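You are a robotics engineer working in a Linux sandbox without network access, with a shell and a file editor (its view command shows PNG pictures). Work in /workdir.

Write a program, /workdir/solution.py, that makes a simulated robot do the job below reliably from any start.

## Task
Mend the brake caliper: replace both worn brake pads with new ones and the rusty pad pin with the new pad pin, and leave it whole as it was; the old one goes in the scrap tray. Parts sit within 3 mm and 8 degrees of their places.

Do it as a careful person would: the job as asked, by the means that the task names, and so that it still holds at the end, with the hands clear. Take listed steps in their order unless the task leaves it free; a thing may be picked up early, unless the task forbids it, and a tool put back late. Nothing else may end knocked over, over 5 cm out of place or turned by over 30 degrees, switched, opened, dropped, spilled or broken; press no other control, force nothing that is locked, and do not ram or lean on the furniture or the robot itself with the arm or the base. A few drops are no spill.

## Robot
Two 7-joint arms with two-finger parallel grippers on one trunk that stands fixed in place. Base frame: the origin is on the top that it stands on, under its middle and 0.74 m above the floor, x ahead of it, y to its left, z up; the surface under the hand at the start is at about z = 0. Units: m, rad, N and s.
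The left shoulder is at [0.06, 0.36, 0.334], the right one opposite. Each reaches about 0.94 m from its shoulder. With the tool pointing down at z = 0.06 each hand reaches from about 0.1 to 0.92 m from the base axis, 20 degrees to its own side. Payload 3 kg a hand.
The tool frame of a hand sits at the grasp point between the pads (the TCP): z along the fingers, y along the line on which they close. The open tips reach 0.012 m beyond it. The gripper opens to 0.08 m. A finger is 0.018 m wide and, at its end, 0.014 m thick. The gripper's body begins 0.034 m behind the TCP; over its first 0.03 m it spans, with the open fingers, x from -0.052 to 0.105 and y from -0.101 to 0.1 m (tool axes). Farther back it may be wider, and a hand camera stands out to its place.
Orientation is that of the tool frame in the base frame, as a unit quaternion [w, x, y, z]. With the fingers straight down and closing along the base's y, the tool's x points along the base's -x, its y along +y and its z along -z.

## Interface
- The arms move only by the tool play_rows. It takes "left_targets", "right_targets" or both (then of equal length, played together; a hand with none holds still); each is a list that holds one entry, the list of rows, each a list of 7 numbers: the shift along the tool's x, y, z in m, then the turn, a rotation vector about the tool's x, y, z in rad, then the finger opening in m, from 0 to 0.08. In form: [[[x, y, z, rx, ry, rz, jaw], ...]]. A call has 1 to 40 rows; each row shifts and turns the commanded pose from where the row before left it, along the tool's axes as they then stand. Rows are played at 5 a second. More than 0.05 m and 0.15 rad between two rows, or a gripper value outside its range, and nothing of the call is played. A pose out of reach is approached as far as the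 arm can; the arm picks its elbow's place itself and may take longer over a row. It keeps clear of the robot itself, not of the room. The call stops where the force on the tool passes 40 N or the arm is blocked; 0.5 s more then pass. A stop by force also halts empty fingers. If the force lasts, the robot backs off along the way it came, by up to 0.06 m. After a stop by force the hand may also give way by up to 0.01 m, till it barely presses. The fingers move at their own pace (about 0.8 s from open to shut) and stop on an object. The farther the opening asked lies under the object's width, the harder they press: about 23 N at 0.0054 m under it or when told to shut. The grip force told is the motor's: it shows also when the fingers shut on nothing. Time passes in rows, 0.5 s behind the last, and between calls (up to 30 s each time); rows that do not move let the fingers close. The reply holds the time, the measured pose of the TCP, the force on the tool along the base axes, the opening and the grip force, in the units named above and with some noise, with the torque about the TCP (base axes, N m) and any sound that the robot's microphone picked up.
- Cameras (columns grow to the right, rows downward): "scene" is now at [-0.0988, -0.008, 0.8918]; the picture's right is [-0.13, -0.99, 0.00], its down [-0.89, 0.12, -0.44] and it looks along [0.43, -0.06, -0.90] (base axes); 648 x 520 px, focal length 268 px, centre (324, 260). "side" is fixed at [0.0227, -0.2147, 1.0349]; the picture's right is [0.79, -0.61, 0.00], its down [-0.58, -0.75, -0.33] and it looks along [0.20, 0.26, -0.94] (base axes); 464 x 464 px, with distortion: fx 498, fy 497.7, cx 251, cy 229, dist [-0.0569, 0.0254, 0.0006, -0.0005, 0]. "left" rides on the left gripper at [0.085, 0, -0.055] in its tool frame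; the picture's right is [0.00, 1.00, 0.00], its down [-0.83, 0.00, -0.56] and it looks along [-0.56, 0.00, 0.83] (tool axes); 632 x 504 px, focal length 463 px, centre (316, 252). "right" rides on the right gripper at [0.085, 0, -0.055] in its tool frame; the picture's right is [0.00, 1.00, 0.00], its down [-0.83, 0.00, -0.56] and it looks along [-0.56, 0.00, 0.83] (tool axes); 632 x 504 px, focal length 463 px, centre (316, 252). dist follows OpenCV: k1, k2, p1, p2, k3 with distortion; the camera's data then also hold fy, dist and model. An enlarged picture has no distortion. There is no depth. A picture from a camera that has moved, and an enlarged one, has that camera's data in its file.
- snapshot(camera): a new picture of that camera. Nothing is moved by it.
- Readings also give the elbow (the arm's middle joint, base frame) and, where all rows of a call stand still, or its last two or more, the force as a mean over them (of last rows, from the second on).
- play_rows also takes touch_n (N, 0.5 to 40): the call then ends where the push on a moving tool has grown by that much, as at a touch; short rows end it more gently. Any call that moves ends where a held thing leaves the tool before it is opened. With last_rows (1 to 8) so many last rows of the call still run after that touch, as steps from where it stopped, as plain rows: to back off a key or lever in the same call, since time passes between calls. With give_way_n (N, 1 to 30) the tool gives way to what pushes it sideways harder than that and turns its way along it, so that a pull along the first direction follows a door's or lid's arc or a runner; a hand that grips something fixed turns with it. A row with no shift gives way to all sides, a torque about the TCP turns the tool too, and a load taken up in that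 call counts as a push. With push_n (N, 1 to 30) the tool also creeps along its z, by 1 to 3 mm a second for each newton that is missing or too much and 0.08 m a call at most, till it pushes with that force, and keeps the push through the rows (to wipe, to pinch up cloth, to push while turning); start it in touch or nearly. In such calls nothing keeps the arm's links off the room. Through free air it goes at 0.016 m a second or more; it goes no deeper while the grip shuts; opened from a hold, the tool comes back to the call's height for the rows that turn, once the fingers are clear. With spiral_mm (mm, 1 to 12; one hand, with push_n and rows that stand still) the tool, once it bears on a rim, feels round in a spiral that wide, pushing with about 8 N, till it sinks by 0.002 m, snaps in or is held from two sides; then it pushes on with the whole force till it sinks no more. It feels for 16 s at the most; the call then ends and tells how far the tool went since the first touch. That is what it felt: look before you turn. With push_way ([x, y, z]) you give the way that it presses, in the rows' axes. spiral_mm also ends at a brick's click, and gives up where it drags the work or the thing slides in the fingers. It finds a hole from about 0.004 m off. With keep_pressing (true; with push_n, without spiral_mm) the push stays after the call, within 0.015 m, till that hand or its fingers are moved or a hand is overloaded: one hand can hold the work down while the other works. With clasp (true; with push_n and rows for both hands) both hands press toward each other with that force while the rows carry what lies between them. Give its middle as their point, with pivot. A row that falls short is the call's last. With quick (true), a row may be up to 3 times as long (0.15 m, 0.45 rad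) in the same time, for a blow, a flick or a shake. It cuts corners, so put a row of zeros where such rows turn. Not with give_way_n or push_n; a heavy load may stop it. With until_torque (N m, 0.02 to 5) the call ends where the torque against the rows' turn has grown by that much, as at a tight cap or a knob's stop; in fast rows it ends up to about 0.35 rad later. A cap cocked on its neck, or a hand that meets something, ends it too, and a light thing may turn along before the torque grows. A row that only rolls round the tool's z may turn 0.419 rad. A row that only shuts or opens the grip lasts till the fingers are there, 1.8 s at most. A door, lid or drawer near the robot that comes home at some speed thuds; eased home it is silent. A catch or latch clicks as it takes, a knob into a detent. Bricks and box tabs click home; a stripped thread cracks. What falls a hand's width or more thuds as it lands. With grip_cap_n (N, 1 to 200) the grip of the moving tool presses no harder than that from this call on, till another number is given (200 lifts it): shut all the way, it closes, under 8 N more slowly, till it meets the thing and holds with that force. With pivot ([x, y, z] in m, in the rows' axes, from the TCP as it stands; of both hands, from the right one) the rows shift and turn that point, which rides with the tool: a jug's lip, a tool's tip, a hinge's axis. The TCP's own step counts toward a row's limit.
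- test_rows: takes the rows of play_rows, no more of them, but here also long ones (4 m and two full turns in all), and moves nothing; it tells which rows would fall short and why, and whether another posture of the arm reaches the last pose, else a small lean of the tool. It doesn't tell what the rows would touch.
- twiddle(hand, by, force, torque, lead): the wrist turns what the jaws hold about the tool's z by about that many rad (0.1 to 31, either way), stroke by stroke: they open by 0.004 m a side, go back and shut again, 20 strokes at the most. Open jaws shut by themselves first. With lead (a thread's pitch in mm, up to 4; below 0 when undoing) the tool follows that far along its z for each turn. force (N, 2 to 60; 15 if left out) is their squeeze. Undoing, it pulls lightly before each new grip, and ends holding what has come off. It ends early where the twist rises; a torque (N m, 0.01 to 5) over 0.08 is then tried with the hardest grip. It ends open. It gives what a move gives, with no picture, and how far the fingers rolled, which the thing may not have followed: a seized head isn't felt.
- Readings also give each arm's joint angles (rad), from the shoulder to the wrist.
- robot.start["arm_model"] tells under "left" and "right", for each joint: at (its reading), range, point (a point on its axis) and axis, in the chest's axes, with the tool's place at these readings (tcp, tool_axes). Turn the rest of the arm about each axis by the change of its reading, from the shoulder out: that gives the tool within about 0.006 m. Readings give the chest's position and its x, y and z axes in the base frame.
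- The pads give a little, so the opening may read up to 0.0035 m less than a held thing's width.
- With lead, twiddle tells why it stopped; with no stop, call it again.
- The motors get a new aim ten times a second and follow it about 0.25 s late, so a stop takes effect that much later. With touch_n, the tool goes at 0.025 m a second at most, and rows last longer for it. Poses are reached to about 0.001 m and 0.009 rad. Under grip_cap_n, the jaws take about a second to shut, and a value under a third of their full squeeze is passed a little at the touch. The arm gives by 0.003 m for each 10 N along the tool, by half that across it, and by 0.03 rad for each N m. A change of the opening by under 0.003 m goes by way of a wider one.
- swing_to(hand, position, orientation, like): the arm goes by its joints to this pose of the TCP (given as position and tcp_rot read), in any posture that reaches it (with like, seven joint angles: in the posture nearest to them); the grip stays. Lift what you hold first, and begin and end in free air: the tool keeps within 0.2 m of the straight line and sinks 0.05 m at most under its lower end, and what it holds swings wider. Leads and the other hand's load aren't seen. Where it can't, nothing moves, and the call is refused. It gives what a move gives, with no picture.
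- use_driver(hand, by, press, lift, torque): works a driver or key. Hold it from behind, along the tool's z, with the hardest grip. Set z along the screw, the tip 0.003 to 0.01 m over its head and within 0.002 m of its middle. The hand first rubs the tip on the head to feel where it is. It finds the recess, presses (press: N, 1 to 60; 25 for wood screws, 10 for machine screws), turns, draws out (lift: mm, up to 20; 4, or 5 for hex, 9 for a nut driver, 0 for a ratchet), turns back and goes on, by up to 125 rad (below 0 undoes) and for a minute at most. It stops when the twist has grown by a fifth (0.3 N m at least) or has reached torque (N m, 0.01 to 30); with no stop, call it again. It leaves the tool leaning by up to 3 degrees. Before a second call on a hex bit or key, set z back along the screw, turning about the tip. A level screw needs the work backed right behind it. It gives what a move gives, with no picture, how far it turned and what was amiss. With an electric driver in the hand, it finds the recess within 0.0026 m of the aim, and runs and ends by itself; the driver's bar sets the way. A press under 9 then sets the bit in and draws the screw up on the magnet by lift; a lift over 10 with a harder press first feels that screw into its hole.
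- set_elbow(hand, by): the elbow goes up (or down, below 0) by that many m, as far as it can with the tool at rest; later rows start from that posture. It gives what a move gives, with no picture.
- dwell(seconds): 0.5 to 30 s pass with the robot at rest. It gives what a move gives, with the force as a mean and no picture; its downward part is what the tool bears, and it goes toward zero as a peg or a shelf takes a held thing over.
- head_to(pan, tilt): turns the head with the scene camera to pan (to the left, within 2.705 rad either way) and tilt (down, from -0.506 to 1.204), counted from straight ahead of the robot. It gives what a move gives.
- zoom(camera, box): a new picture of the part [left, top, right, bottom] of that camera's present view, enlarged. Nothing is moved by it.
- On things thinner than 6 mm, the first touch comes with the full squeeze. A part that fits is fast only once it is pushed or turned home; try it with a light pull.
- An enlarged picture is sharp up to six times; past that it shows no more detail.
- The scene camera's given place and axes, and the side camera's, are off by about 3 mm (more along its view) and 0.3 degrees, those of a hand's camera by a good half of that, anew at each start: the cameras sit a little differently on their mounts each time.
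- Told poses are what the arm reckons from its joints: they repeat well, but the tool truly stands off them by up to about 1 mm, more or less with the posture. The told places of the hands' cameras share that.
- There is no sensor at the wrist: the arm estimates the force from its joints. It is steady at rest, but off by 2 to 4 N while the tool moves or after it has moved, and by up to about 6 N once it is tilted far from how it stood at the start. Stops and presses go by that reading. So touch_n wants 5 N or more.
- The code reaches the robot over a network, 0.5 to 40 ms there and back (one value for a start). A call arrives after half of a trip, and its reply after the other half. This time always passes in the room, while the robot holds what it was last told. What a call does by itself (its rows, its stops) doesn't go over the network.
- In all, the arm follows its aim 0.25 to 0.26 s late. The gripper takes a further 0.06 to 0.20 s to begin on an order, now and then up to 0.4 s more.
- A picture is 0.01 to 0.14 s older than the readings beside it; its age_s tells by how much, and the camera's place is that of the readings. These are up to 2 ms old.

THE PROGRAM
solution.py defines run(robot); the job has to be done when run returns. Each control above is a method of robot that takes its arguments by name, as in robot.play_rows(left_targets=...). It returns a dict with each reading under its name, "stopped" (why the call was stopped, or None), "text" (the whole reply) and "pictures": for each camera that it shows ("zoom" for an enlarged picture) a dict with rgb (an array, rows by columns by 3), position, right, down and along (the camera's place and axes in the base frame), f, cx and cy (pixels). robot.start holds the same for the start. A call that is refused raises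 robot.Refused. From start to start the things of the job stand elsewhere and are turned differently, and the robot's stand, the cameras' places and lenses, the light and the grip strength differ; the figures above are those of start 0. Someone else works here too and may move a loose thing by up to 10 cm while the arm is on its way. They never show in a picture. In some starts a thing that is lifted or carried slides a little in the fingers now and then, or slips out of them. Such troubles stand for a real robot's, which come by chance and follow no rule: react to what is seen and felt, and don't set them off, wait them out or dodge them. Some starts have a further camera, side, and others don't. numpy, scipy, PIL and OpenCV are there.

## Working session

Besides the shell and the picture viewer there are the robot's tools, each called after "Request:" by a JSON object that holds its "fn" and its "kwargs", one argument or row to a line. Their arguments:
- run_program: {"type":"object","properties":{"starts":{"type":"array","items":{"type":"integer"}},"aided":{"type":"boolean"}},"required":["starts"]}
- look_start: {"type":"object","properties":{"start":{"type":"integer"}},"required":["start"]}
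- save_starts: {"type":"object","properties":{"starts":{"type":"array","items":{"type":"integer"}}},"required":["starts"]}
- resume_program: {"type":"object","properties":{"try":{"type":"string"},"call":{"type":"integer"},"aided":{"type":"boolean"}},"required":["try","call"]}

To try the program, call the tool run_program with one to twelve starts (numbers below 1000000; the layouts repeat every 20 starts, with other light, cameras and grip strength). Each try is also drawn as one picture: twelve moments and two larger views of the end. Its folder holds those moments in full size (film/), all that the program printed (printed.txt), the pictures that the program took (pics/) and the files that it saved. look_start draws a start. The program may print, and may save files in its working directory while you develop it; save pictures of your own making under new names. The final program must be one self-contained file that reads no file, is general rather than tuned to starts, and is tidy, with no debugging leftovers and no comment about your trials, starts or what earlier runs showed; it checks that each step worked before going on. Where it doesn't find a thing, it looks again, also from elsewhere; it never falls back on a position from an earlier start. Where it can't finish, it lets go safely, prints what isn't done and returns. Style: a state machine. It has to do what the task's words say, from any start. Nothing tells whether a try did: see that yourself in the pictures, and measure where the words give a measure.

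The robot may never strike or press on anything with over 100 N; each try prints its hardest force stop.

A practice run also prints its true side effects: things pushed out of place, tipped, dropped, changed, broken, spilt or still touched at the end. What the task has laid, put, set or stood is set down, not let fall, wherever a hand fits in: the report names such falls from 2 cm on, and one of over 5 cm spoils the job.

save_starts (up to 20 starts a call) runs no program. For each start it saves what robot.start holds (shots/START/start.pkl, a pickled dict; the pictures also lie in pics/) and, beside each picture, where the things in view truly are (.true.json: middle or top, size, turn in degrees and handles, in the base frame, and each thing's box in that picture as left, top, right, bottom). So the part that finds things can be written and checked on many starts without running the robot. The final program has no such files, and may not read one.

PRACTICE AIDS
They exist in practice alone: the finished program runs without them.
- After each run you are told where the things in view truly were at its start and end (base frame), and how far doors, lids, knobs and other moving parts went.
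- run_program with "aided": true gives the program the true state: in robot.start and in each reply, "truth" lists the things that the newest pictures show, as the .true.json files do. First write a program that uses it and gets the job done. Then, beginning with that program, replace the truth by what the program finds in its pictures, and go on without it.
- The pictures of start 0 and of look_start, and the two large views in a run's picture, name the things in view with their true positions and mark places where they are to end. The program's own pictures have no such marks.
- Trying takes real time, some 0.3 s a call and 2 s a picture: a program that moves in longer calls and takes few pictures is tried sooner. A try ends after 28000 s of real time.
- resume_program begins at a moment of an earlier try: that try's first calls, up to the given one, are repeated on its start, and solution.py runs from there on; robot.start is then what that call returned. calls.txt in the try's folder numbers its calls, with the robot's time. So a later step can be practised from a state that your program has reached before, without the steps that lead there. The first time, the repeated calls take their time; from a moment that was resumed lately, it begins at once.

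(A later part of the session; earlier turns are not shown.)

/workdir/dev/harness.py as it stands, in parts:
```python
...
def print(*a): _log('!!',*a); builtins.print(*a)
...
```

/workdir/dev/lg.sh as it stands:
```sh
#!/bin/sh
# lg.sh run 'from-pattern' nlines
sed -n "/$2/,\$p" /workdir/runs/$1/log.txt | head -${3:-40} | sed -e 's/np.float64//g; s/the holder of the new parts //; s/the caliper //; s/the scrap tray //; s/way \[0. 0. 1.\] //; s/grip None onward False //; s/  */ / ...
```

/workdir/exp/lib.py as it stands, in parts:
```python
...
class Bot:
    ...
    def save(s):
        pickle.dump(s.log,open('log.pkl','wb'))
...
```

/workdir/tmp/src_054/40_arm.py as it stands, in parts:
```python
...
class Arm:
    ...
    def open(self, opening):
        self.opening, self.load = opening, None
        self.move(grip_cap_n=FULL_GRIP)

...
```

```bash
cd /workdir && for s in 7 9; do for d in runs/*_start$s; do echo -n "$(basename $d):$(grep -c 'slipped' $d/printed.txt) "; done; echo; done; cat >> dev/slipstat.py <<'E'
print('--- pad grips from the table')
for c in rows:
    if 'pad' in c['part'] and c['plan'][0]<=40: print(c['run'],c['t'],c['part'][4:],c['plan'],c['res'])
E
python3 dev/slipstat.py 20 | sed -n '/--- pad/,$p'; grep -B6 "slipped out" runs/037_start7/log.txt runs/036_start9/log.txt | sed 's/  */ /g; s/runs.//; s/.log.txt//' | cut -c1-210
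```

```text
008_start7:0 016_start7:0 036_start7:1 037_start7:4 
008_start9:0 020_start9:2 022_start9:0 036_start9:3 037_start9:3 045_start9:2 
--- pad grips from the table
020_start14 338 first new pad (32.2, 17, 60.0, 5.5) ok
020_start14 422 first new pad (13.6, 29, 22.0, 0.75) ok
020_start14 519 second new pad (29.9, 13, 60.0, 4.0) slip@DRAW_OUT
020_start14 568 second new pad (31.7, 13, 60.0, 4.0) ok
020_start14 637 second new pad (14.5, 2, 60.0, 5.5) ok
020_start14 715 second new pad (13.0, 0, 60.0, 5.5) ok
020_start14 863 second new pad (13.5, 1, 60.0, 5.5) ok
020_start14 979 second new pad (15.5, 3, 60.0, 5.5) slip@SET_ASIDE
020_start14 1085 second new pad (13.4, 0, 22.0, 0.0) ok
020_start9 373 second worn pad (13.2, 1, 22.0, 1.35) ok
020_start9 465 second worn pad (13.9, 15, 22.0, 0.75) ok
020_start9 568 second worn pad (14.6, 15, 22.0, 0.75) ok
020_start9 670 second worn pad (14.0, 16, 22.0, 0.75) ok
020_start9 771 second worn pad (18.4, 13, 22.0, 0.0) ok
020_start9 885 second worn pad (13.9, 16, 22.0, 0.75) ok
020_start9 987 second worn pad (14.1, 15, 22.0, 0.75) ok
020_start9 1088 second worn pad (14.6, 15, 22.0, 0.75) ok
020_start9 1186 second worn pad (14.4, 15, 22.0, 0.75) ok
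020_start9 1286 second worn pad (14.4, 15, 22.0, 0.75) ok
020_start9 1366 second worn pad (14.8, 1, 22.0, 0.0) ok
020_start9 1457 second worn pad (13.8, 1, 22.0, 0.0) ok
020_start9 1540 second worn pad (15.7, 2, 22.0, 0.0) ok
020_start9 1621 second worn pad (14.1, 1, 22.0, 0.0) ok
020_start9 1704 second worn pad (12.8, 2, 22.0, 0.0) ok
020_start9 1786 second worn pad (13.0, 1, 22.0, 0.0) ok
020_start9 1866 second worn pad (15.2, 2, 22.0, 0.0) ok
020_start9 1961 second worn pad (13.4, 0, 22.0, 0.0) ok
020_start9 2069 second worn pad (13.9, 1, 22.0, 0.0) ok
020_start9 2170 second worn pad (12.5, 2, 22.0, 0.0) ok
020_start9 2244 second worn pad (14.5, 16, 34.7, 5.0) ok
022_start1 298 first new pad (13.9, 29, 22.0, 0.75) ok
022_start1 484 second new pad (13.5, 14, 22.0, 0.0) ok
022_start1 565 second new pad (13.7, 14, 22.0, 0.0) ok
022_start1 661 second new pad (13.5, 16, 22.0, 0.75) ok
022_start1 726 second new pad (12.9, 15, 22.0, 0.0) ok
022_start1 797 second new pad (15.2, 13, 22.0, 0.0) ok
022_start1 866 second new pad (13.2, 1, 22.0, 1.35) ok
022_start1 1022 second new pad (13.1, 1, 22.0, 2.0) ok
022_start1 1119 second new pad (14.6, 1, 22.0, 0.0) ok
022_start1 1210 second new pad (13.2, 1, 22.0, 0.0) ok
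022_start9 401 second worn pad (13.1, 1, 22.0, 0.0) ok
022_start9 477 second worn pad (13.9, 14, 22.0, 0.0) ok
031_start18 366 second new pad (14.4, 0, 64.78881583708291, 7.8) ok
031_start18 443 second new pad (13.6, 0, 22.0, 0.0) ok
031_start18 514 second new pad (13.6, 0, 22.0, 0.0) ok
031_start18 604 second new pad (13.3, 0, 22.0, 0.0) ok
031_start18 667 second new pad (13.6, 0, 22.0, 0.0) ok
031_start18 798 second new pad (14.4, 15, 60.0, 4.0) ok
031_start18 880 second new pad (13.5, 0, 22.0, 0.0) ok
032_start15 252 first new pad (13.0, 30, 22.0, 2.55) ok
032_start16 237 first new pad (13.7, 15, 22.0, 2.55) ok
032_start16 332 first new pad (13.2, 30, 22.0, 2.55) ok
034_start15 288 first new pad (15.1, 30, 22.0, 2.12) ok
034_start16 250 first new pad (14.8, 30, 22.0, 2.12) ok
034_start16 372 second new pad (15.0, 45, 22.0, 2.12) ok
034_start16 460 second new pad (14.9, 30, 22.0, 2.12) ok
036_start1 746 second new pad (16.3, 0, 22.0, 2.75) ok
036_start8 364 second new pad (19.1, 31, 22.0, 1.05) ok
036_start9 2891 first new pad (19.0, 0, 22.0, 1.05) ok
036_start9 3480 first new pad (23.7, 32, 22.0, 2.12) slip@FIT_PAD
037_start7 522 first new pad (15.6, 30, 22.0, 1.05) ok
037_start7 649 first new pad (20.1, 30, 22.0, 2.12) slip@SET_ASIDE
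037_start7 778 first new pad (15.8, 30, 22.0, 1.05) ok
037_start7 873 first new pad (19.7, 30, 22.0, 2.12) slip@FIT_PAD
037_start7 970 first new pad (17.1, 10, 60.0, 4.0) ok
039_start36 287 second new pad (26.6, 19, 51.20961109189742, 6.85) ok
039_start36 350 second new pad (20.0, 30, 22.0, 2.12) slip@DRAW_OUT
039_start36 390 second new pad (20.2, 30, 22.0, 2.12) ok
056_start123 1021 second new pad (19.7, 30, 22.0, 2.12) slip@FIT_PAD
056_start123 1068 second new pad (14.2, 15, 60.0, 4.0) ok
056_start123 1160 second new pad (15.6, 30, 22.0, 1.05) slip@FIT_PAD
056_start123 1214 second new pad (13.4, 0, 22.0, 0.0) ok
056_start123 1284 second new pad (15.7, 30, 22.0, 1.05) ok
037_start7-[60s call 48] DRAW_OUT the rusty pin
037_start7- l 64.0 {'touch_n': 30.0} p [ 262.1 -176.9 189.2] F [ 0.8 -0.8 0.3] gap 10.7 20.3 ['heard: pop']
037_start7- see_load [ 9.6 0.1 -7.9 -0.2 -0. -179.7] PIN -> True w 0.76 m 0.78 v 0.83 pic [15] d [ 0.4 -0.2 -0.8 0. 0. 0. ] at [ 265.2 -167.3 291.4] cpu 0.1
037_start7-[66s call 53] SCRAP the rusty pin
037_start7- plan left cost 0.6+0.0 at [301.2 100.8 17.1] head -179 slant 0 roll 93 strain 0.1 route 0.3 step 0 grip None onward False tests 1 cpu 0.3
037_start7- DROP at [ 267.7 -158.6 300.1] 0.0
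037_start7:!! SCRAP, the rusty pin: it slipped out of the fingers
--
037_start7- see_load [ 2.9 0. -15.6 0.2 0.1 -0.1] PAD -> True w 0.69 m 0.69 v 1.00 pic [58] d [ 0.3 0.2 -0.3 -0. -0.1 -0.2] at [ 357.4 -264. 284.5] cpu 0.1
037_start7-[272s call 222] FIT_PAD the first new pad
037_start7- plan left cost 0.0+0.0 at [287.7 -83.6 198.1] head 75 slant 0 roll 3 strain 0.1 route 0.3 step 0 grip None onward False tests 1 cpu 0.1
037_start7- confirm the caliper CALIPER -> True w 0.58 m 0.59 v 0.81 pic [59] d [ 0.2 -0. -0.3 0. -0. 0.1] at [285.9 -90.2 182.3] cpu 0.0
037_start7- see_load [ 2.8 0. -15.7 0. 0.1 0.1] PAD -> True w 0.68 m 0.68 v 1.00 pic [60] d [-0.1 -0. -0.1 -0.1 -0. 0.3] at [288.8 -80.7 257.6] cpu 0.1
037_start7- DROP at [287.3 -85.5 264.3] 0.0
037_start7:!! FIT_PAD, the first new pad: it slipped out of the fingers
--
037_start7- plan right cost 5.9+0.0 at [453. 120.1 24. ] head 0 slant 0 roll 84 strain 0.4 route 0.5 step 0 grip None onward False tests 1 cpu 8.7
037_start7- see_load [-13.9 0. -7.8 -0.1 -57.8 0.7] PAD -> True w 0.73 m 0.76 v 0.76 pic [151] d [ 1.4 -0. 0. -0. 3.5 -0. ] at [444.1 119.5 64.1] cpu 0.1
037_start7- r 710.3 {'touch_n': 12.0} p [458. 120.2 40.8] F [-0.2 1.7 0.3] gap 21.5 21.3 []
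037_start7- r 711.6 {'touch_n': 12.0} p [458. 120. 37.] F [-0.4 0.8 1.2] gap 21.5 21.0 []
037_start7- r 712.8 {'grip_cap_n': 6.0} p [458. 119.9 37. ] F [-0.7 0.6 1.3] gap 21.8 6.9 []
037_start7- r 714.6 {} p [453.3 119.9 26.7] F [-1. 1.3 0.7] gap 12.6 0.2 ['stopped in row 6 (right hand): the held thing left the tool; the commanded pose is now the measured one']
037_start7:!! SET_ASIDE, the first new pad: it slipped out of the fingers
--
037_start7- plan left cost 7.0+0.0 at [291.3 -69.5 202.5] head 75 slant 60 roll -86 strain 0.0 route 0.3 step 0 grip None onward False tests 1 cpu 0.1
037_start7- confirm the caliper CALIPER -> False w 0.19 m 0.31 v 0.17 pic [187] d [-0.9 -4.9 -0.9 0. -0. -0.1] at [281.2 -88.6 181.9] cpu 0.0
037_start7- see_load [ 0.5 0. -14.8 -0.3 -60.3 0.3] PAD -> True w 0.76 m 0.77 v 0.96 pic [188] d [-0.1 0.1 0. -0.1 0.1 0.3] at [288.2 -81.8 269.8] cpu 0.1
037_start7- l 887.9 {} p [291.3 -71.6 252.7] F [ 0.4 -2.8 10.5] gap 21.5 21.3 []
037_start7- l 888.6 {} p [291.3 -71.3 252.7] F [ 0.5 -2.8 10.6] gap 21.5 21.2 []
037_start7- l 890.9 {'touch_n': 14.0} p [290.5 -70.4 231.7] F [ 1.9 -2.1 -0.2] gap 0.0 15.6 ['heard: thud', 'stopped in row 9 (left hand): the held thing left the tool; the commanded pose is now the measured on
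037_start7:!! FIT_PAD, the first new pad: it slipped out of the fingers
--
036_start9- r 149.6 {'touch_n': 12.0} p [286.5 66.2 200.5] F [0.3 1.2 0.9] gap 33.9 0.1 []
036_start9- r 150.9 {'touch_n': 12.0} p [286.6 66.1 196.3] F [0. 1.6 0.4] gap 33.9 0.1 []
036_start9- r 152.0 {'grip_cap_n': 200.0} p [286.6 66.1 196.3] F [0.1 1.8 0.3] gap 21.7 21.9 []
036_start9-[152s call 116] DRAW_OUT the second worn pad
036_start9- r 154.9 {'touch_n': 30.0} p [286.1 66.4 237.3] F [-0.9 2.7 -3.3] gap 21.7 22.2 []
036_start9- DROP at [286.5 66.7 268.2] 0.0
036_start9:!! DRAW_OUT, the second worn pad: it slipped out of the fingers
--
036_start9-[260s call 206] DRAW_OUT the first new pad
036_start9- l 263.1 {'touch_n': 30.0} p [ 215.1 -123.7 113.7] F [-1.3 -0.2 -2. ] gap 21.7 22.7 []
036_start9- see_load [ -1.8 0.1 -15.3 0.1 -0.3 180. ] PAD -> True w 0.65 m 0.65 v 1.00 pic [59] d [ 0.3 0.5 0.1 -0.1 -0.2 0.1] at [ 214.1 -124.8 284.5] cpu 0.1
036_start9-[266s call 211] FIT_PAD the first new pad
036_start9- plan left cost 0.0+0.0 at [282.8 51.2 196.9] head 75 slant 0 roll -6 strain 0.0 route 0.3 step 0 grip None onward False tests 1 cpu 0.1
036_start9- DROP at [283.4 50.8 271.9] 0.0
036_start9:!! FIT_PAD, the first new pad: it slipped out of the fingers
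--
036_start9- see_load [ -0.3 0. -14. -89.7 -0.4 -155.9] PAD -> True w 0.58 m 0.66 v 0.49 pic [1780] d [ 0.3 0.1 -0. 0.3 0.1 -0.3] at [211.4 209.5 287. ] cpu 0.1
036_start9-[3487s call 3282] FIT_PAD the first new pad
036_start9- plan right cost 4.0+0.0 at [279.2 37.9 188.8] head 74 slant 60 roll -70 strain 0.0 route 0.3 step 0 grip None onward False tests 1 cpu 0.1
036_start9- confirm the caliper CALIPER -> True w 0.42 m 0.46 v 0.54 pic [1781] d [-1.4 -0.7 0.8 -0. 0. 0.3] at [284.5 60.2 182.3] cpu 0.0
036_start9- see_load [ 1.1 0.2 -13.3 87.7 -1.8 156.4] PAD -> True w 0.49 m 0.55 v 0.49 pic [1782] d [-0.1 -0.2 1.7 -1.8 1.3 0. ] at [283.2 49.7 263.2] cpu 0.1
036_start9- r 3500.5 {} p [278. 40.7 242.4] F [ 1.2 2.3 -3.2] gap 0.0 17.6 ['heard: thud', 'stopped in row 6 (right hand): the held thing left the tool; the commanded pose is now the measured one']
036_start9:!! FIT_PAD, the first new pad: it slipped out of the fingers
```

```bash
cd /workdir && python3 dev/show.py 056_start123 24 54 85 87; cat dev/x_drop.py
```

```text
# drops injected for stress tests
_INJECT=True
_DR={}
def _prepare(job,robot):
    seed=int(robot.start['pictures']['left']['rgb'].astype(np.int64).sum())//20000+int(1e4*robot.start['left_position'][0])
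    rng=np.random.default_rng(seed)
    for k in rng.choice(6,_NDROPS,replace=False,p=_PROB):
        _DR[job.bench.parts[k]]=dict(at=rng.uniform(25,130) if rng.random()<.5 else rng.uniform(130,600),done=0.0)
def _inject(s,k):
    job=_ST['job']; d=_DR.get(job.part)
    if not d or not job.arm.load or 'touch_n' in k or 'grip_cap_n' in k: return None
    key=[a for a in k if 'targets' in a][0]; rows=k[key][0]
    for i,row in enumerate(rows):
        d['done']+=1000*norm(row[:3])
        if d['done']>d['at']:
            del _DR[job.part]
            s.r.play_rows(**{key:[rows[:i+1]]})
            s.r.play_rows(**{key:[[[0]*6+[min(job.arm.gap/1000+.005,.08)]]]})
            r=s.r.play_rows(**{key:[[[0]*7]]})
            _log('   DROP at',np.array(r[key[:-8]+'_position'])*1000,r[key[:-8]+'_finger_gap'])
            return r
_NDROPS=3; _PROB=np.array([2,1,1,2,2,2])/10
```

View /workdir/dev/out.png

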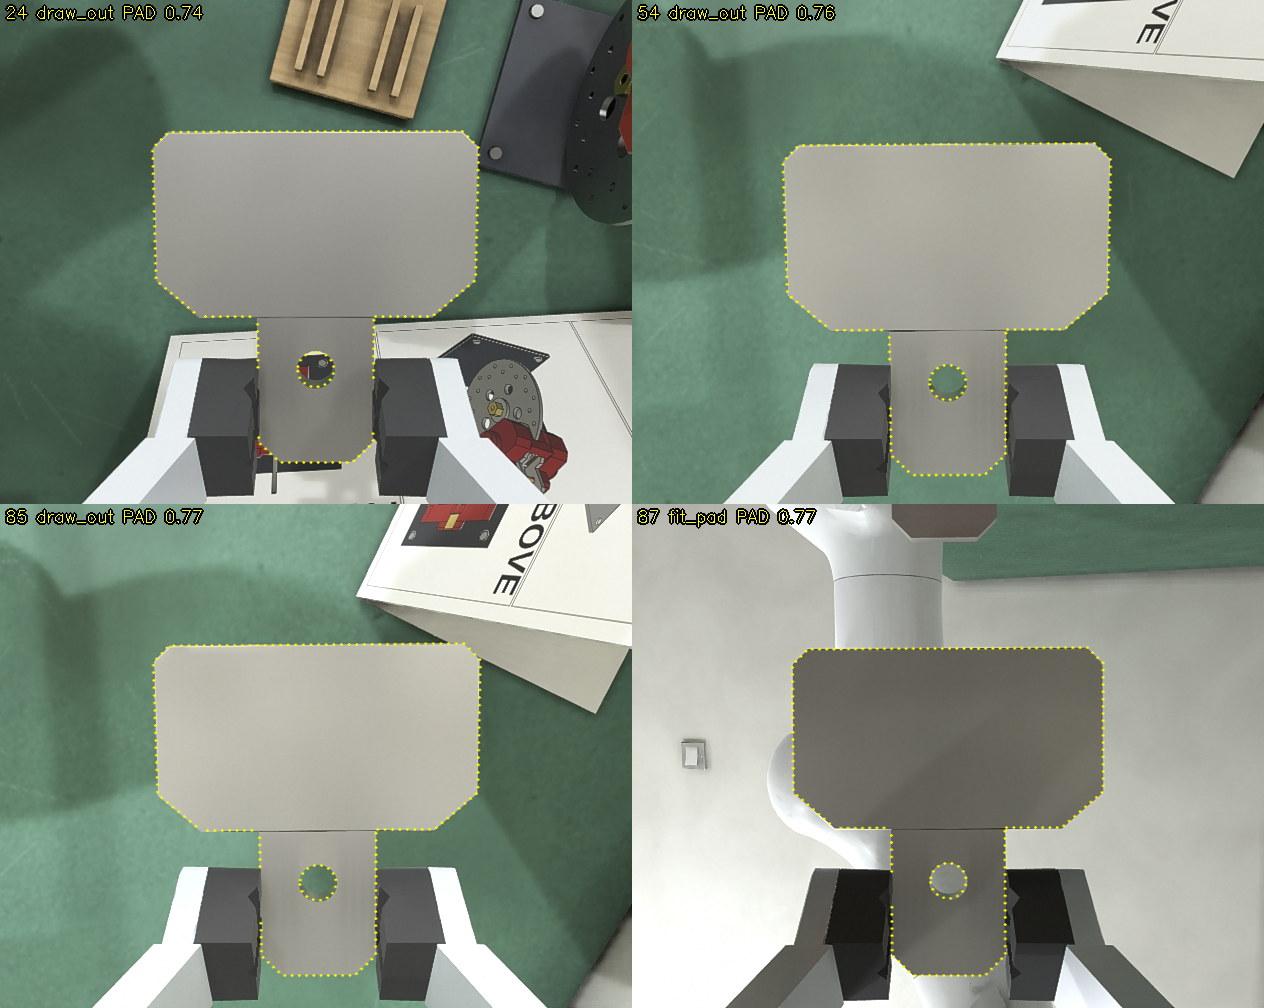

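```bash
cd /workdir && cat src/*.py > solution.py && python3 -c "import solution" && awk 'length>120' solution.py; diff tmp/solution_054.py solution.py; cp solution.py tmp/solution_057.py; md5sum solution.py
```

```text
1585,1586c1585,1586
< MOST_SETBACKS = 18
< MOST_STATES = 400
---
> MOST_SETBACKS = 30
> MOST_STATES = 600
1622d1621
<         self.part.setbacks += 3 if isinstance(trouble, NoRoom) else 1
1625,1626c1624,1627
<         elif self.attempt:
<             self.failures += [self.attempt] * (4 if isinstance(trouble, Blocked) else 1)
---
>         else:
>             self.part.setbacks += 4 if isinstance(trouble, (NoRoom, Blocked)) else 1
>             if self.attempt:
>                 self.failures += [self.attempt] * (4 if isinstance(trouble, Blocked) else 1)
2bfb58f56440b28800c101ff0c7ecd83  solution.py
```

Request:
{"fn": "run_program", "kwargs": {
  "starts": [125,126,127,128,129,130,131,132,133,134,135,136]
}}

```text
start 125: the program ran to its end; ended at 393 s after 286 calls; force stops 0; side effects: none; picture: runs/057_start125/film.png
truly, at the start (base frame, m): new brake pad middle [0.351, -0.189, 0.044], turned -100.0 degrees; new brake pad middle [0.359, -0.14, 0.044], turned -100.0 degrees; new pad pin middle [0.293, -0.155, 0.027], turned 26.0 degrees; worn brake pad middle [0.233, 0.003, 0.168], turned -105.0 degrees; worn brake pad middle [0.237, 0.017, 0.168], turned 75.0 degrees; rusty pad pin middle [0.233, 0.004, 0.181], turned -105.0 degrees; scrap tray top [0.296, 0.157, 0.004], turned -101.0 degrees; brake leaflet middle [0.565, -0.014, 0.133], turned -85.0 degrees
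truly, at the end (base frame, m): new brake pad middle [0.233, 0.004, 0.168], turned -105.0 degrees; new brake pad middle [0.237, 0.016, 0.168], turned 75.0 degrees; new pad pin middle [0.233, 0.004, 0.181], turned 179.0 degrees; worn brake pad middle [0.336, 0.172, 0.009], turned -32.0 degrees; worn brake pad middle [0.263, 0.184, 0.009], turned 80.0 degrees; rusty pad pin middle [0.289, 0.124, 0.009], turned 35.0 degrees; scrap tray top [0.296, 0.157, 0.004], turned -101.0 degrees
Done: the new pads and the new pin are in the caliper, the old ones in the scrap tray.

start 126: the program ran to its end; ended at 394 s after 318 calls; force stops 0; side effects: none; picture: runs/057_start126/film.png
truly, at the start (base frame, m): new brake pad middle [0.339, -0.261, 0.044], turned -78.0 degrees; new brake pad middle [0.329, -0.212, 0.044], turned -78.0 degrees; new pad pin middle [0.273, -0.252, 0.027], turned 49.0 degrees; worn brake pad middle [0.283, -0.097, 0.168], turned -105.0 degrees; worn brake pad middle [0.287, -0.083, 0.168], turned 75.0 degrees; rusty pad pin middle [0.283, -0.096, 0.181], turned -105.0 degrees; scrap tray top [0.311, 0.089, 0.004], turned -109.0 degrees; brake leaflet middle [0.564, -0.166, 0.133], turned -89.0 degrees; scrap tray middle [0.311, 0.089, 0.015], turned -109.0 degrees
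truly, at the end (base frame, m): new brake pad middle [0.283, -0.096, 0.168], turned -106.0 degrees; new brake pad middle [0.286, -0.084, 0.168], turned 75.0 degrees; new pad pin middle [0.283, -0.096, 0.181], turned -172.0 degrees; worn brake pad middle [0.339, 0.051, 0.009], turned 71.0 degrees; worn brake pad middle [0.267, 0.078, 0.009], turned 71.0 degrees; rusty pad pin middle [0.325, 0.124, 0.009], turned -27.0 degrees; scrap tray top [0.312, 0.09, 0.004], turned -108.0 degrees
DRAW_OUT, the second new pad: it slipped out of the fingers
Done: the new pads and the new pin are in the caliper, the old ones in the scrap tray.

start 127: the program ran to its end; ended at 338 s after 275 calls; force stops 0; side effects: none; picture: runs/057_start127/film.png
truly, at the start (base frame, m): new brake pad middle [0.355, -0.262, 0.044], turned -64.0 degrees; new brake pad middle [0.333, -0.217, 0.044], turned -64.0 degrees; new pad pin middle [0.288, -0.268, 0.027], turned 63.0 degrees; worn brake pad middle [0.283, -0.097, 0.168], turned -105.0 degrees; worn brake pad middle [0.287, -0.083, 0.168], turned 75.0 degrees; rusty pad pin middle [0.283, -0.096, 0.181], turned -105.0 degrees; scrap tray top [0.277, 0.069, 0.004], turned -89.0 degrees; brake leaflet middle [0.59, -0.185, 0.133], turned -90.0 degrees
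truly, at the end (base frame, m): new brake pad middle [0.287, -0.083, 0.168], turned 75.0 degrees; new brake pad middle [0.284, -0.096, 0.168], turned -105.0 degrees; new pad pin middle [0.283, -0.096, 0.181], turned -157.0 degrees; worn brake pad middle [0.314, 0.042, 0.009], turned 92.0 degrees; worn brake pad middle [0.237, 0.092, 0.009], turned -179.0 degrees; rusty pad pin middle [0.276, 0.103, 0.009], turned 74.0 degrees; scrap tray top [0.277, 0.069, 0.004], turned -89.0 degrees
Done: the new pads and the new pin are in the caliper, the old ones in the scrap tray.

start 128: the program ran to its end; ended at 367 s after 280 calls; force stops 0; side effects: none; picture: runs/057_start128/film.png
truly, at the start (base frame, m): new brake pad middle [0.229, -0.105, 0.044], turned -109.0 degrees; new brake pad middle [0.245, -0.058, 0.044], turned -109.0 degrees; new pad pin middle [0.177, -0.063, 0.027], turned 21.0 degrees; worn brake pad middle [0.283, 0.053, 0.168], turned -105.0 degrees; worn brake pad middle [0.287, 0.067, 0.168], turned 75.0 degrees; rusty pad pin middle [0.283, 0.054, 0.181], turned -105.0 degrees; scrap tray top [0.359, 0.227, 0.004], turned -99.0 degrees; brake leaflet middle [0.598, -0.023, 0.133], turned -81.0 degrees
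truly, at the end (base frame, m): new brake pad middle [0.284, 0.054, 0.168], turned -105.0 degrees; new brake pad middle [0.287, 0.066, 0.168], turned 75.0 degrees; new pad pin middle [0.283, 0.054, 0.181], turned -49.0 degrees; worn brake pad middle [0.393, 0.197, 0.009], turned 81.0 degrees; worn brake pad middle [0.322, 0.232, 0.009], turned 88.0 degrees; rusty pad pin middle [0.364, 0.264, 0.009], turned 57.0 degrees; scrap tray top [0.359, 0.229, 0.004], turned -98.0 degrees
Done: the new pads and the new pin are in the caliper, the old ones in the scrap tray.

start 129: the program ran to its end; ended at 475 s after 336 calls; force stops 0; side effects: none; picture: runs/057_start129/film.png
truly, at the start (base frame, m): new brake pad middle [0.215, -0.123, 0.044], turned -105.0 degrees; new brake pad middle [0.228, -0.075, 0.044], turned -105.0 degrees; new pad pin middle [0.16, -0.084, 0.027], turned 26.0 degrees; worn brake pad middle [0.283, 0.053, 0.168], turned -105.0 degrees; worn brake pad middle [0.287, 0.067, 0.168], turned 75.0 degrees; rusty pad pin middle [0.283, 0.054, 0.181], turned -105.0 degrees; scrap tray top [0.166, 0.194, 0.004], turned -72.0 degrees; brake leaflet middle [0.531, -0.029, 0.133], turned -103.0 degrees
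truly, at the end (base frame, m): new brake pad middle [0.284, 0.054, 0.168], turned -105.0 degrees; new brake pad middle [0.287, 0.066, 0.168], turned 75.0 degrees; new pad pin middle [0.283, 0.054, 0.181], turned -44.0 degrees; worn brake pad middle [0.122, 0.207, 0.009], turned -87.0 degrees; worn brake pad middle [0.2, 0.205, 0.009], turned 0.0 degrees; rusty pad pin middle [0.177, 0.162, 0.009], turned -112.0 degrees; scrap tray top [0.166, 0.194, 0.004], turned -72.0 degrees
Done: the new pads and the new pin are in the caliper, the old ones in the scrap tray.

start 130: the program ran to its end; ended at 330 s after 274 calls; force stops 0; side effects: none; picture: runs/057_start130/film.png
truly, at the start (base frame, m): new brake pad middle [0.312, -0.253, 0.044], turned -111.0 degrees; new brake pad middle [0.329, -0.207, 0.044], turned -111.0 degrees; new pad pin middle [0.261, -0.209, 0.027], turned 15.0 degrees; worn brake pad middle [0.283, -0.047, 0.168], turned -105.0 degrees; worn brake pad middle [0.287, -0.033, 0.168], turned 75.0 degrees; rusty pad pin middle [0.283, -0.046, 0.181], turned -105.0 degrees; scrap tray top [0.237, 0.166, 0.004], turned -114.0 degrees; brake leaflet middle [0.599, -0.121, 0.133], turned -87.0 degrees
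truly, at the end (base frame, m): new brake pad middle [0.284, -0.046, 0.168], turned -105.0 degrees; new brake pad middle [0.286, -0.034, 0.168], turned 75.0 degrees; new pad pin middle [0.283, -0.046, 0.181], turned -19.0 degrees; worn brake pad middle [0.262, 0.128, 0.009], turned 65.0 degrees; worn brake pad middle [0.193, 0.159, 0.009], turned 150.0 degrees; rusty pad pin middle [0.25, 0.198, 0.009], turned 49.0 degrees; scrap tray top [0.237, 0.166, 0.004], turned -114.0 degrees
Done: the new pads and the new pin are in the caliper, the old ones in the scrap tray.

start 131: the program ran to its end; ended at 555 s after 404 calls; force stops 0; side effects: none; picture: runs/057_start131/film.png
truly, at the start (base frame, m): new brake pad middle [0.168, -0.064, 0.044], turned -105.0 degrees; new brake pad middle [0.181, -0.016, 0.044], turned -105.0 degrees; new pad pin middle [0.114, -0.026, 0.027], turned 21.0 degrees; worn brake pad middle [0.283, 0.053, 0.168], turned -105.0 degrees; worn brake pad middle [0.287, 0.067, 0.168], turned 75.0 degrees; rusty pad pin middle [0.283, 0.054, 0.181], turned -105.0 degrees; scrap tray top [0.192, 0.198, 0.004], turned -70.0 degrees; brake leaflet middle [0.481, -0.048, 0.133], turned -96.0 degrees
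truly, at the end (base frame, m): new brake pad middle [0.283, 0.053, 0.168], turned -105.0 degrees; new brake pad middle [0.287, 0.067, 0.168], turned 75.0 degrees; new pad pin middle [0.283, 0.054, 0.181], turned -14.0 degrees; worn brake pad middle [0.225, 0.21, 0.009], turned 22.0 degrees; worn brake pad middle [0.147, 0.21, 0.009], turned -71.0 degrees; rusty pad pin middle [0.181, 0.136, 0.009], turned 48.0 degrees; scrap tray top [0.192, 0.198, 0.004], turned -70.0 degrees
FIT_PIN, the new pin: it slipped out of the fingers
Done: the new pads and the new pin are in the caliper, the old ones in the scrap tray.

start 132: the program ran to its end; ended at 456 s after 336 calls; force stops 0; side effects: none; picture: runs/057_start132/film.png
truly, at the start (base frame, m): new brake pad middle [0.255, -0.153, 0.044], turned -124.0 degrees; new brake pad middle [0.283, -0.112, 0.044], turned -124.0 degrees; new pad pin middle [0.216, -0.098, 0.027], turned 1.0 degrees; worn brake pad middle [0.283, 0.053, 0.168], turned -105.0 degrees; worn brake pad middle [0.287, 0.067, 0.168], turned 75.0 degrees; rusty pad pin middle [0.283, 0.054, 0.181], turned -105.0 degrees; scrap tray top [0.24, 0.222, 0.004], turned -69.0 degrees; brake leaflet middle [0.501, 0.05, 0.133], turned -84.0 degrees
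truly, at the end (base frame, m): new brake pad middle [0.284, 0.053, 0.168], turned -105.0 degrees; new brake pad middle [0.287, 0.066, 0.168], turned 75.0 degrees; new pad pin middle [0.283, 0.054, 0.181], turned 173.0 degrees; worn brake pad middle [0.285, 0.212, 0.009], turned 112.0 degrees; worn brake pad middle [0.203, 0.208, 0.009], turned 17.0 degrees; rusty pad pin middle [0.251, 0.191, 0.009], turned 167.0 degrees; scrap tray top [0.24, 0.222, 0.004], turned -69.0 degrees
Done: the new pads and the new pin are in the caliper, the old ones in the scrap tray.

start 133: the program ran to its end; ended at 377 s after 306 calls; force stops 0; side effects: none; picture: runs/057_start133/film.png
truly, at the start (base frame, m): new brake pad middle [0.348, -0.205, 0.044], turned -68.0 degrees; new brake pad middle [0.329, -0.159, 0.044], turned -68.0 degrees; new pad pin middle [0.281, -0.206, 0.027], turned 59.0 degrees; worn brake pad middle [0.283, -0.047, 0.168], turned -105.0 degrees; worn brake pad middle [0.287, -0.033, 0.168], turned 75.0 degrees; rusty pad pin middle [0.283, -0.046, 0.181], turned -105.0 degrees; scrap tray top [0.295, 0.118, 0.004], turned -86.0 degrees; brake leaflet middle [0.555, -0.061, 0.133], turned -97.0 degrees
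truly, at the end (base frame, m): new brake pad middle [0.283, -0.046, 0.168], turned -105.0 degrees; new brake pad middle [0.286, -0.033, 0.168], turned 75.0 degrees; new pad pin middle [0.283, -0.046, 0.181], turned -61.0 degrees; worn brake pad middle [0.333, 0.094, 0.009], turned 94.0 degrees; worn brake pad middle [0.251, 0.138, 0.009], turned 100.0 degrees; rusty pad pin middle [0.29, 0.168, 0.009], turned 118.0 degrees; scrap tray top [0.295, 0.118, 0.004], turned -86.0 degrees
Done: the new pads and the new pin are in the caliper, the old ones in the scrap tray.

start 134: the program ran to its end; ended at 515 s after 423 calls; force stops 0; side effects: none; picture: runs/057_start134/film.png
truly, at the start (base frame, m): new brake pad middle [0.173, -0.075, 0.044], turned -113.0 degrees; new brake pad middle [0.193, -0.029, 0.044], turned -113.0 degrees; new pad pin middle [0.124, -0.029, 0.027], turned 18.0 degrees; worn brake pad middle [0.233, 0.103, 0.168], turned -105.0 degrees; worn brake pad middle [0.237, 0.117, 0.168], turned 75.0 degrees; rusty pad pin middle [0.233, 0.104, 0.181], turned -105.0 degrees; scrap tray top [0.31, 0.263, 0.004], turned -94.0 degrees; brake leaflet middle [0.541, 0.064, 0.133], turned -83.0 degrees
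truly, at the end (base frame, m): new brake pad middle [0.233, 0.103, 0.168], turned -105.0 degrees; new brake pad middle [0.237, 0.116, 0.168], turned 75.0 degrees; new pad pin middle [0.233, 0.104, 0.181], turned -12.0 degrees; worn brake pad middle [0.346, 0.236, 0.009], turned -6.0 degrees; worn brake pad middle [0.269, 0.266, 0.009], turned -14.0 degrees; rusty pad pin middle [0.316, 0.294, 0.009], turned -110.0 degrees; scrap tray top [0.311, 0.265, 0.004], turned -94.0 degrees
SCRAP, the rusty pin: something is in the way where it was to lie
DRAW_OUT, the second worn pad: it slipped out of the fingers
SCRAP, the second worn pad: it has slid in the fingers
Done: the new pads and the new pin are in the caliper, the old ones in the scrap tray.

start 135: the program ran to its end; ended at 339 s after 274 calls; force stops 0; side effects: none; picture: runs/057_start135/film.png
truly, at the start (base frame, m): new brake pad middle [0.209, -0.15, 0.044], turned -97.0 degrees; new brake pad middle [0.215, -0.101, 0.044], turned -97.0 degrees; new pad pin middle [0.15, -0.119, 0.027], turned 33.0 degrees; worn brake pad middle [0.233, 0.003, 0.168], turned -105.0 degrees; worn brake pad middle [0.237, 0.017, 0.168], turned 75.0 degrees; rusty pad pin middle [0.233, 0.004, 0.181], turned -105.0 degrees; scrap tray top [0.207, 0.195, 0.004], turned -58.0 degrees; brake leaflet middle [0.516, 0.008, 0.133], turned -91.0 degrees
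truly, at the end (base frame, m): new brake pad middle [0.233, 0.004, 0.168], turned -105.0 degrees; new brake pad middle [0.237, 0.017, 0.168], turned 75.0 degrees; new pad pin middle [0.233, 0.004, 0.181], turned -6.0 degrees; worn brake pad middle [0.251, 0.195, 0.009], turned 31.0 degrees; worn brake pad middle [0.173, 0.174, 0.009], turned 19.0 degrees; rusty pad pin middle [0.189, 0.223, 0.009], turned -72.0 degrees; scrap tray top [0.207, 0.195, 0.004], turned -58.0 degrees
Done: the new pads and the new pin are in the caliper, the old ones in the scrap tray.

start 136: the program ran to its end; ended at 334 s after 275 calls; force stops 0; side effects: none; picture: runs/057_start136/film.png
truly, at the start (base frame, m): new brake pad middle [0.379, -0.218, 0.044], turned -89.0 degrees; new brake pad middle [0.378, -0.168, 0.044], turned -89.0 degrees; new pad pin middle [0.316, -0.195, 0.027], turned 36.0 degrees; worn brake pad middle [0.283, -0.047, 0.168], turned -105.0 degrees; worn brake pad middle [0.287, -0.033, 0.168], turned 75.0 degrees; rusty pad pin middle [0.283, -0.046, 0.181], turned -105.0 degrees; scrap tray top [0.237, 0.163, 0.004], turned -64.0 degrees; brake leaflet middle [0.596, -0.07, 0.133], turned -85.0 degrees; pad holder middle [0.354, -0.193, 0.014], turned -89.0 degrees
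truly, at the end (base frame, m): new brake pad middle [0.284, -0.047, 0.168], turned -105.0 degrees; new brake pad middle [0.286, -0.033, 0.168], turned 75.0 degrees; new pad pin middle [0.283, -0.046, 0.181], turned -25.0 degrees; worn brake pad middle [0.214, 0.123, 0.009], turned 116.0 degrees; worn brake pad middle [0.281, 0.157, 0.009], turned 15.0 degrees; rusty pad pin middle [0.222, 0.195, 0.009], turned 99.0 degrees; scrap tray top [0.237, 0.163, 0.004], turned -64.0 degrees
Done: the new pads and the new pin are in the caliper, the old ones in the scrap tray.
```

```bash
cd /workdir && dev/lg.sh 055_start114 'SCRAP the rusty' 14 200; ls runs/057_start134/film runs/054_start114/film | tr '\n' ' '; echo; awk 'NR>=48 && NR<=100 {printf "%s:%s%s ", $1,$2,substr($4,1,1)}' runs/057_start134/calls.txt; echo; ls runs/057_start134/pics | grep png | sed -n 14,34p | tr '\n' ' '
```

```text
[57s call 54] SCRAP the rusty pin 263MB
 plan right cost 0.0+0.8 at [288.2 298.8 16.8] head 175 slant 0 roll -121 strain 3.0 route 0.3 step 0 tests 1 cpu 6.0
 see_load [-11.8 0. -8.3 0. -0. -0.3] PIN True w 0.58 m 0.64 v 0.54 pic [17] d [-0.1 -0. -0.1 0. -0.2 -0. ] at [299.7 298.8 43.2]
 r 73.8 {'touch_n': 12.0} p [287.8 299.5 20.9] F [-0.2 -0.7 -0.6] gap 10.5 23.8 []
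 r 75.1 {'touch_n': 12.0} p [288. 299.9 18.9] F [-1. -1.8 3. ] gap 10.5 24.3 []
 r 76.6 G p [288. 299.8 18.9] F [-0.7 -1. -1.1] gap 24.5 0.2 []
 plan right cost 2.7+0.0 at [364. 260. 311.] head 147 slant 30 roll -129 strain 0.0 route 0.3 step 0 tests 1
 hunt_fixture TRAY True w 0.76 m 0.76 v 1.00 pic [19] d [0. -0.1 0.4 -0. -0. 0. ] at [311. 262.3 -0.3] cpu 0.4
 confirm the rusty pin PIN True w 0.41 m 0.41 v 1.00 pic [20] d [2.9 -9.2 0.7 -0.1 0.2 -3.6] at [296.4 307.1 10.5]
[83s call 72] APPROACH the first worn pad 263MB
 plan right cost 0.0+0.0 at [232.9 102.6 197.2] head -105 slant 0 roll -40 strain 0.5 route 0.3 step 0 grip (22.0, (0.0), True) onward False tests 1 cpu 2.5
 confirm CALIPER True w 0.63 m 0.64 v 0.88 pic [21] d [-0.1 0.2 -0. -0. 0. -0. ] at [235.1 109.9 181.7]
 confirm the first worn pad PAD True w 0.63 m 0.70 v 0.57 pic [22] d [0. 0. 0.3 -0.1 0.9 0. ] at [232.6 100.7 182. ]
[92s call 78] GRASP the first worn pad 263MB
runs/054_start114/film: 00_0s.png 01_25s.png 02_48s.png 03_74s.png 04_103s.png 05_129s.png 06_162s.png 07_204s.png 08_254s.png 09_316s.png 10_395s.png 11_470s.png  runs/057_start134/film: 00_0s.png 01_26s.png 02_49s.png 03_75s.png 04_103s.png 05_130s.png 06_163s.png 07_213s.png 08_269s.png 09_340s.png 10_422s.png 11_515s.png 
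48:50.6p 49:51.7p 50:52.5p 51:55.4p 52:57.1p 53:57.8p 54:57.8z 55:63.4t 56:68.5p 57:71.0p 58:71.7p 59:71.7s 60:73.1p 61:73.1z 62:75.2p 63:75.9p 64:78.0p 65:80.8p 66:81.5p 67:81.5z 68:82.5t 69:89.0p 70:91.5p 71:92.3p 72:92.3s 73:93.6p 74:93.7z 75:96.8p 76:98.1p 77:99.5p 78:102.8p 79:104.5p 80:105.4p 81:105.5t 82:107.2p 83:107.9p 84:108.7p 85:108.7s 86:108.9z 87:109.0z 88:111.0t 89:115.1p 90:116.2p 91:116.9p 92:116.9z 93:117.0z 94:118.2p 95:120.9p 96:122.2p 97:123.3p 98:124.0p 99:126.2p 100:127.5p 
032_right.png 033_zoom.png 039_right.png 040_zoom.png 046_zoom.png 052_zoom.png 063_zoom.png 070_right.png 072_zoom.png 080_zoom.png 086_right.png 088_zoom.png 102_right.png 103_zoom.png 104_zoom.png 110_zoom.png 111_zoom.png 121_zoom.png 127_right.png 130_zoom.png 143_right.png 
```

View /workdir/runs/057_start134/film.png

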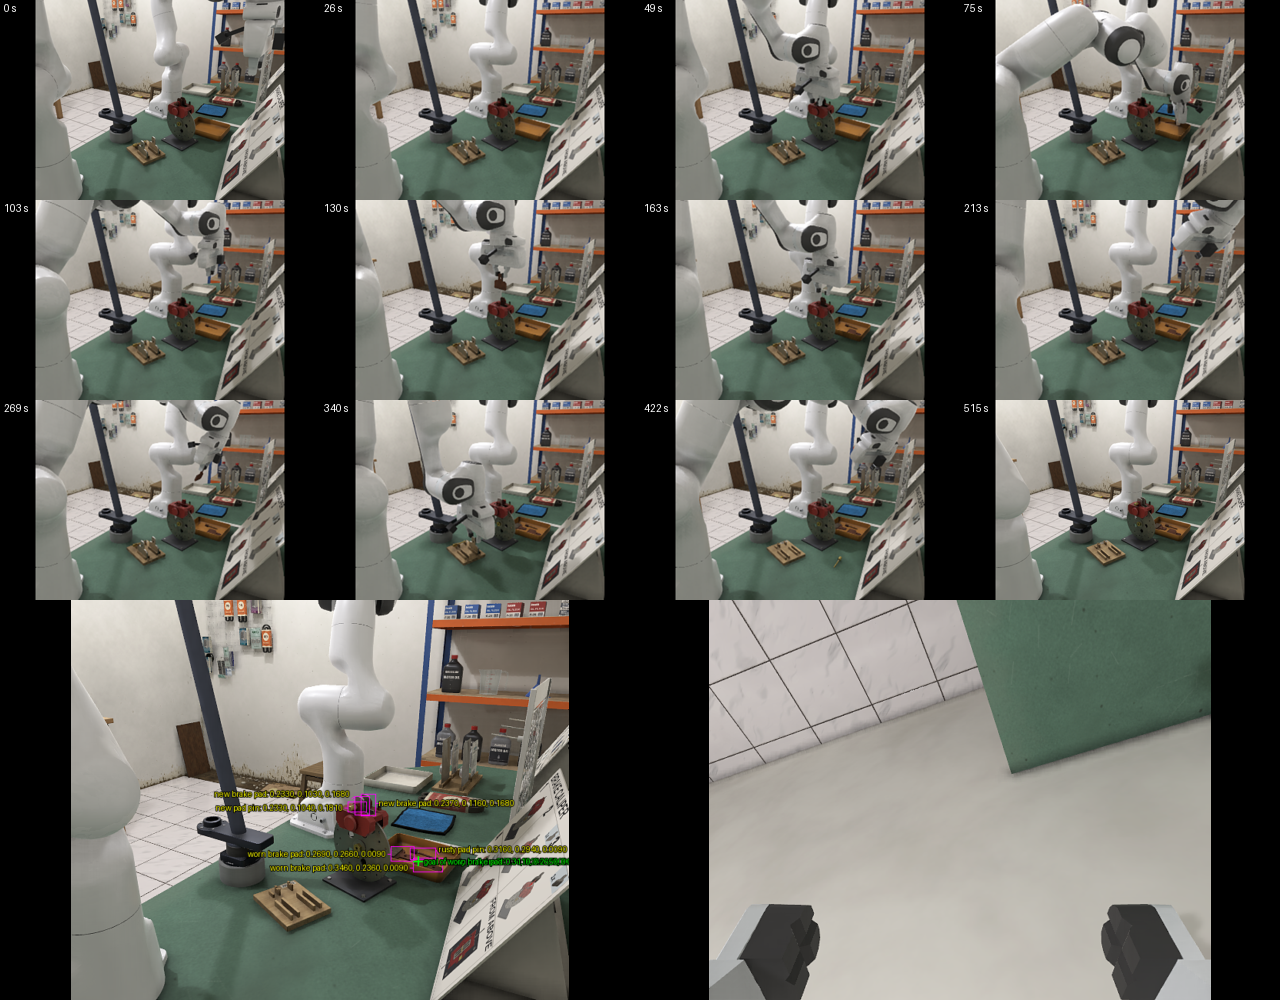

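```bash
cd /workdir && python3 - <<'E'
from PIL import Image
a=Image.open('runs/057_start134/film/03_75s.png'); print(a.size)
b=Image.open('runs/057_start134/pics/072_zoom.png'); c=Image.open('runs/057_start134/pics/070_right.png'); d=Image.open('runs/054_start114/film/03_74s.png')
im=Image.new('RGB',(1280,1020))
for i,p in enumerate((a,d,b,c)): im.paste(p.resize((640,510)),(i%2*640,i//2*510))
im.save('dev/out.png')
E
cat > solution.py <<'E'
import numpy as np
def run(robot):
    s=robot.start
    print(s['text'][:900])
    r=robot.play_rows(right_targets=[[[0]*7]*3]); print(r['right_position'],r['right_contact_force'],r['right_torque'],r['right_joint angles'])
    robot.snapshot(camera='right'); robot.snapshot(camera='scene')
    for i in range(6):
        r=robot.play_rows(right_targets=[[[0,0,0.002,0,0,0,0]]*2],touch_n=12); print(r['right_position'],r['right_contact_force'],r['right_torque'],r['right_joint angles'],r['stopped'])
E
```

```text
(640, 400)
```

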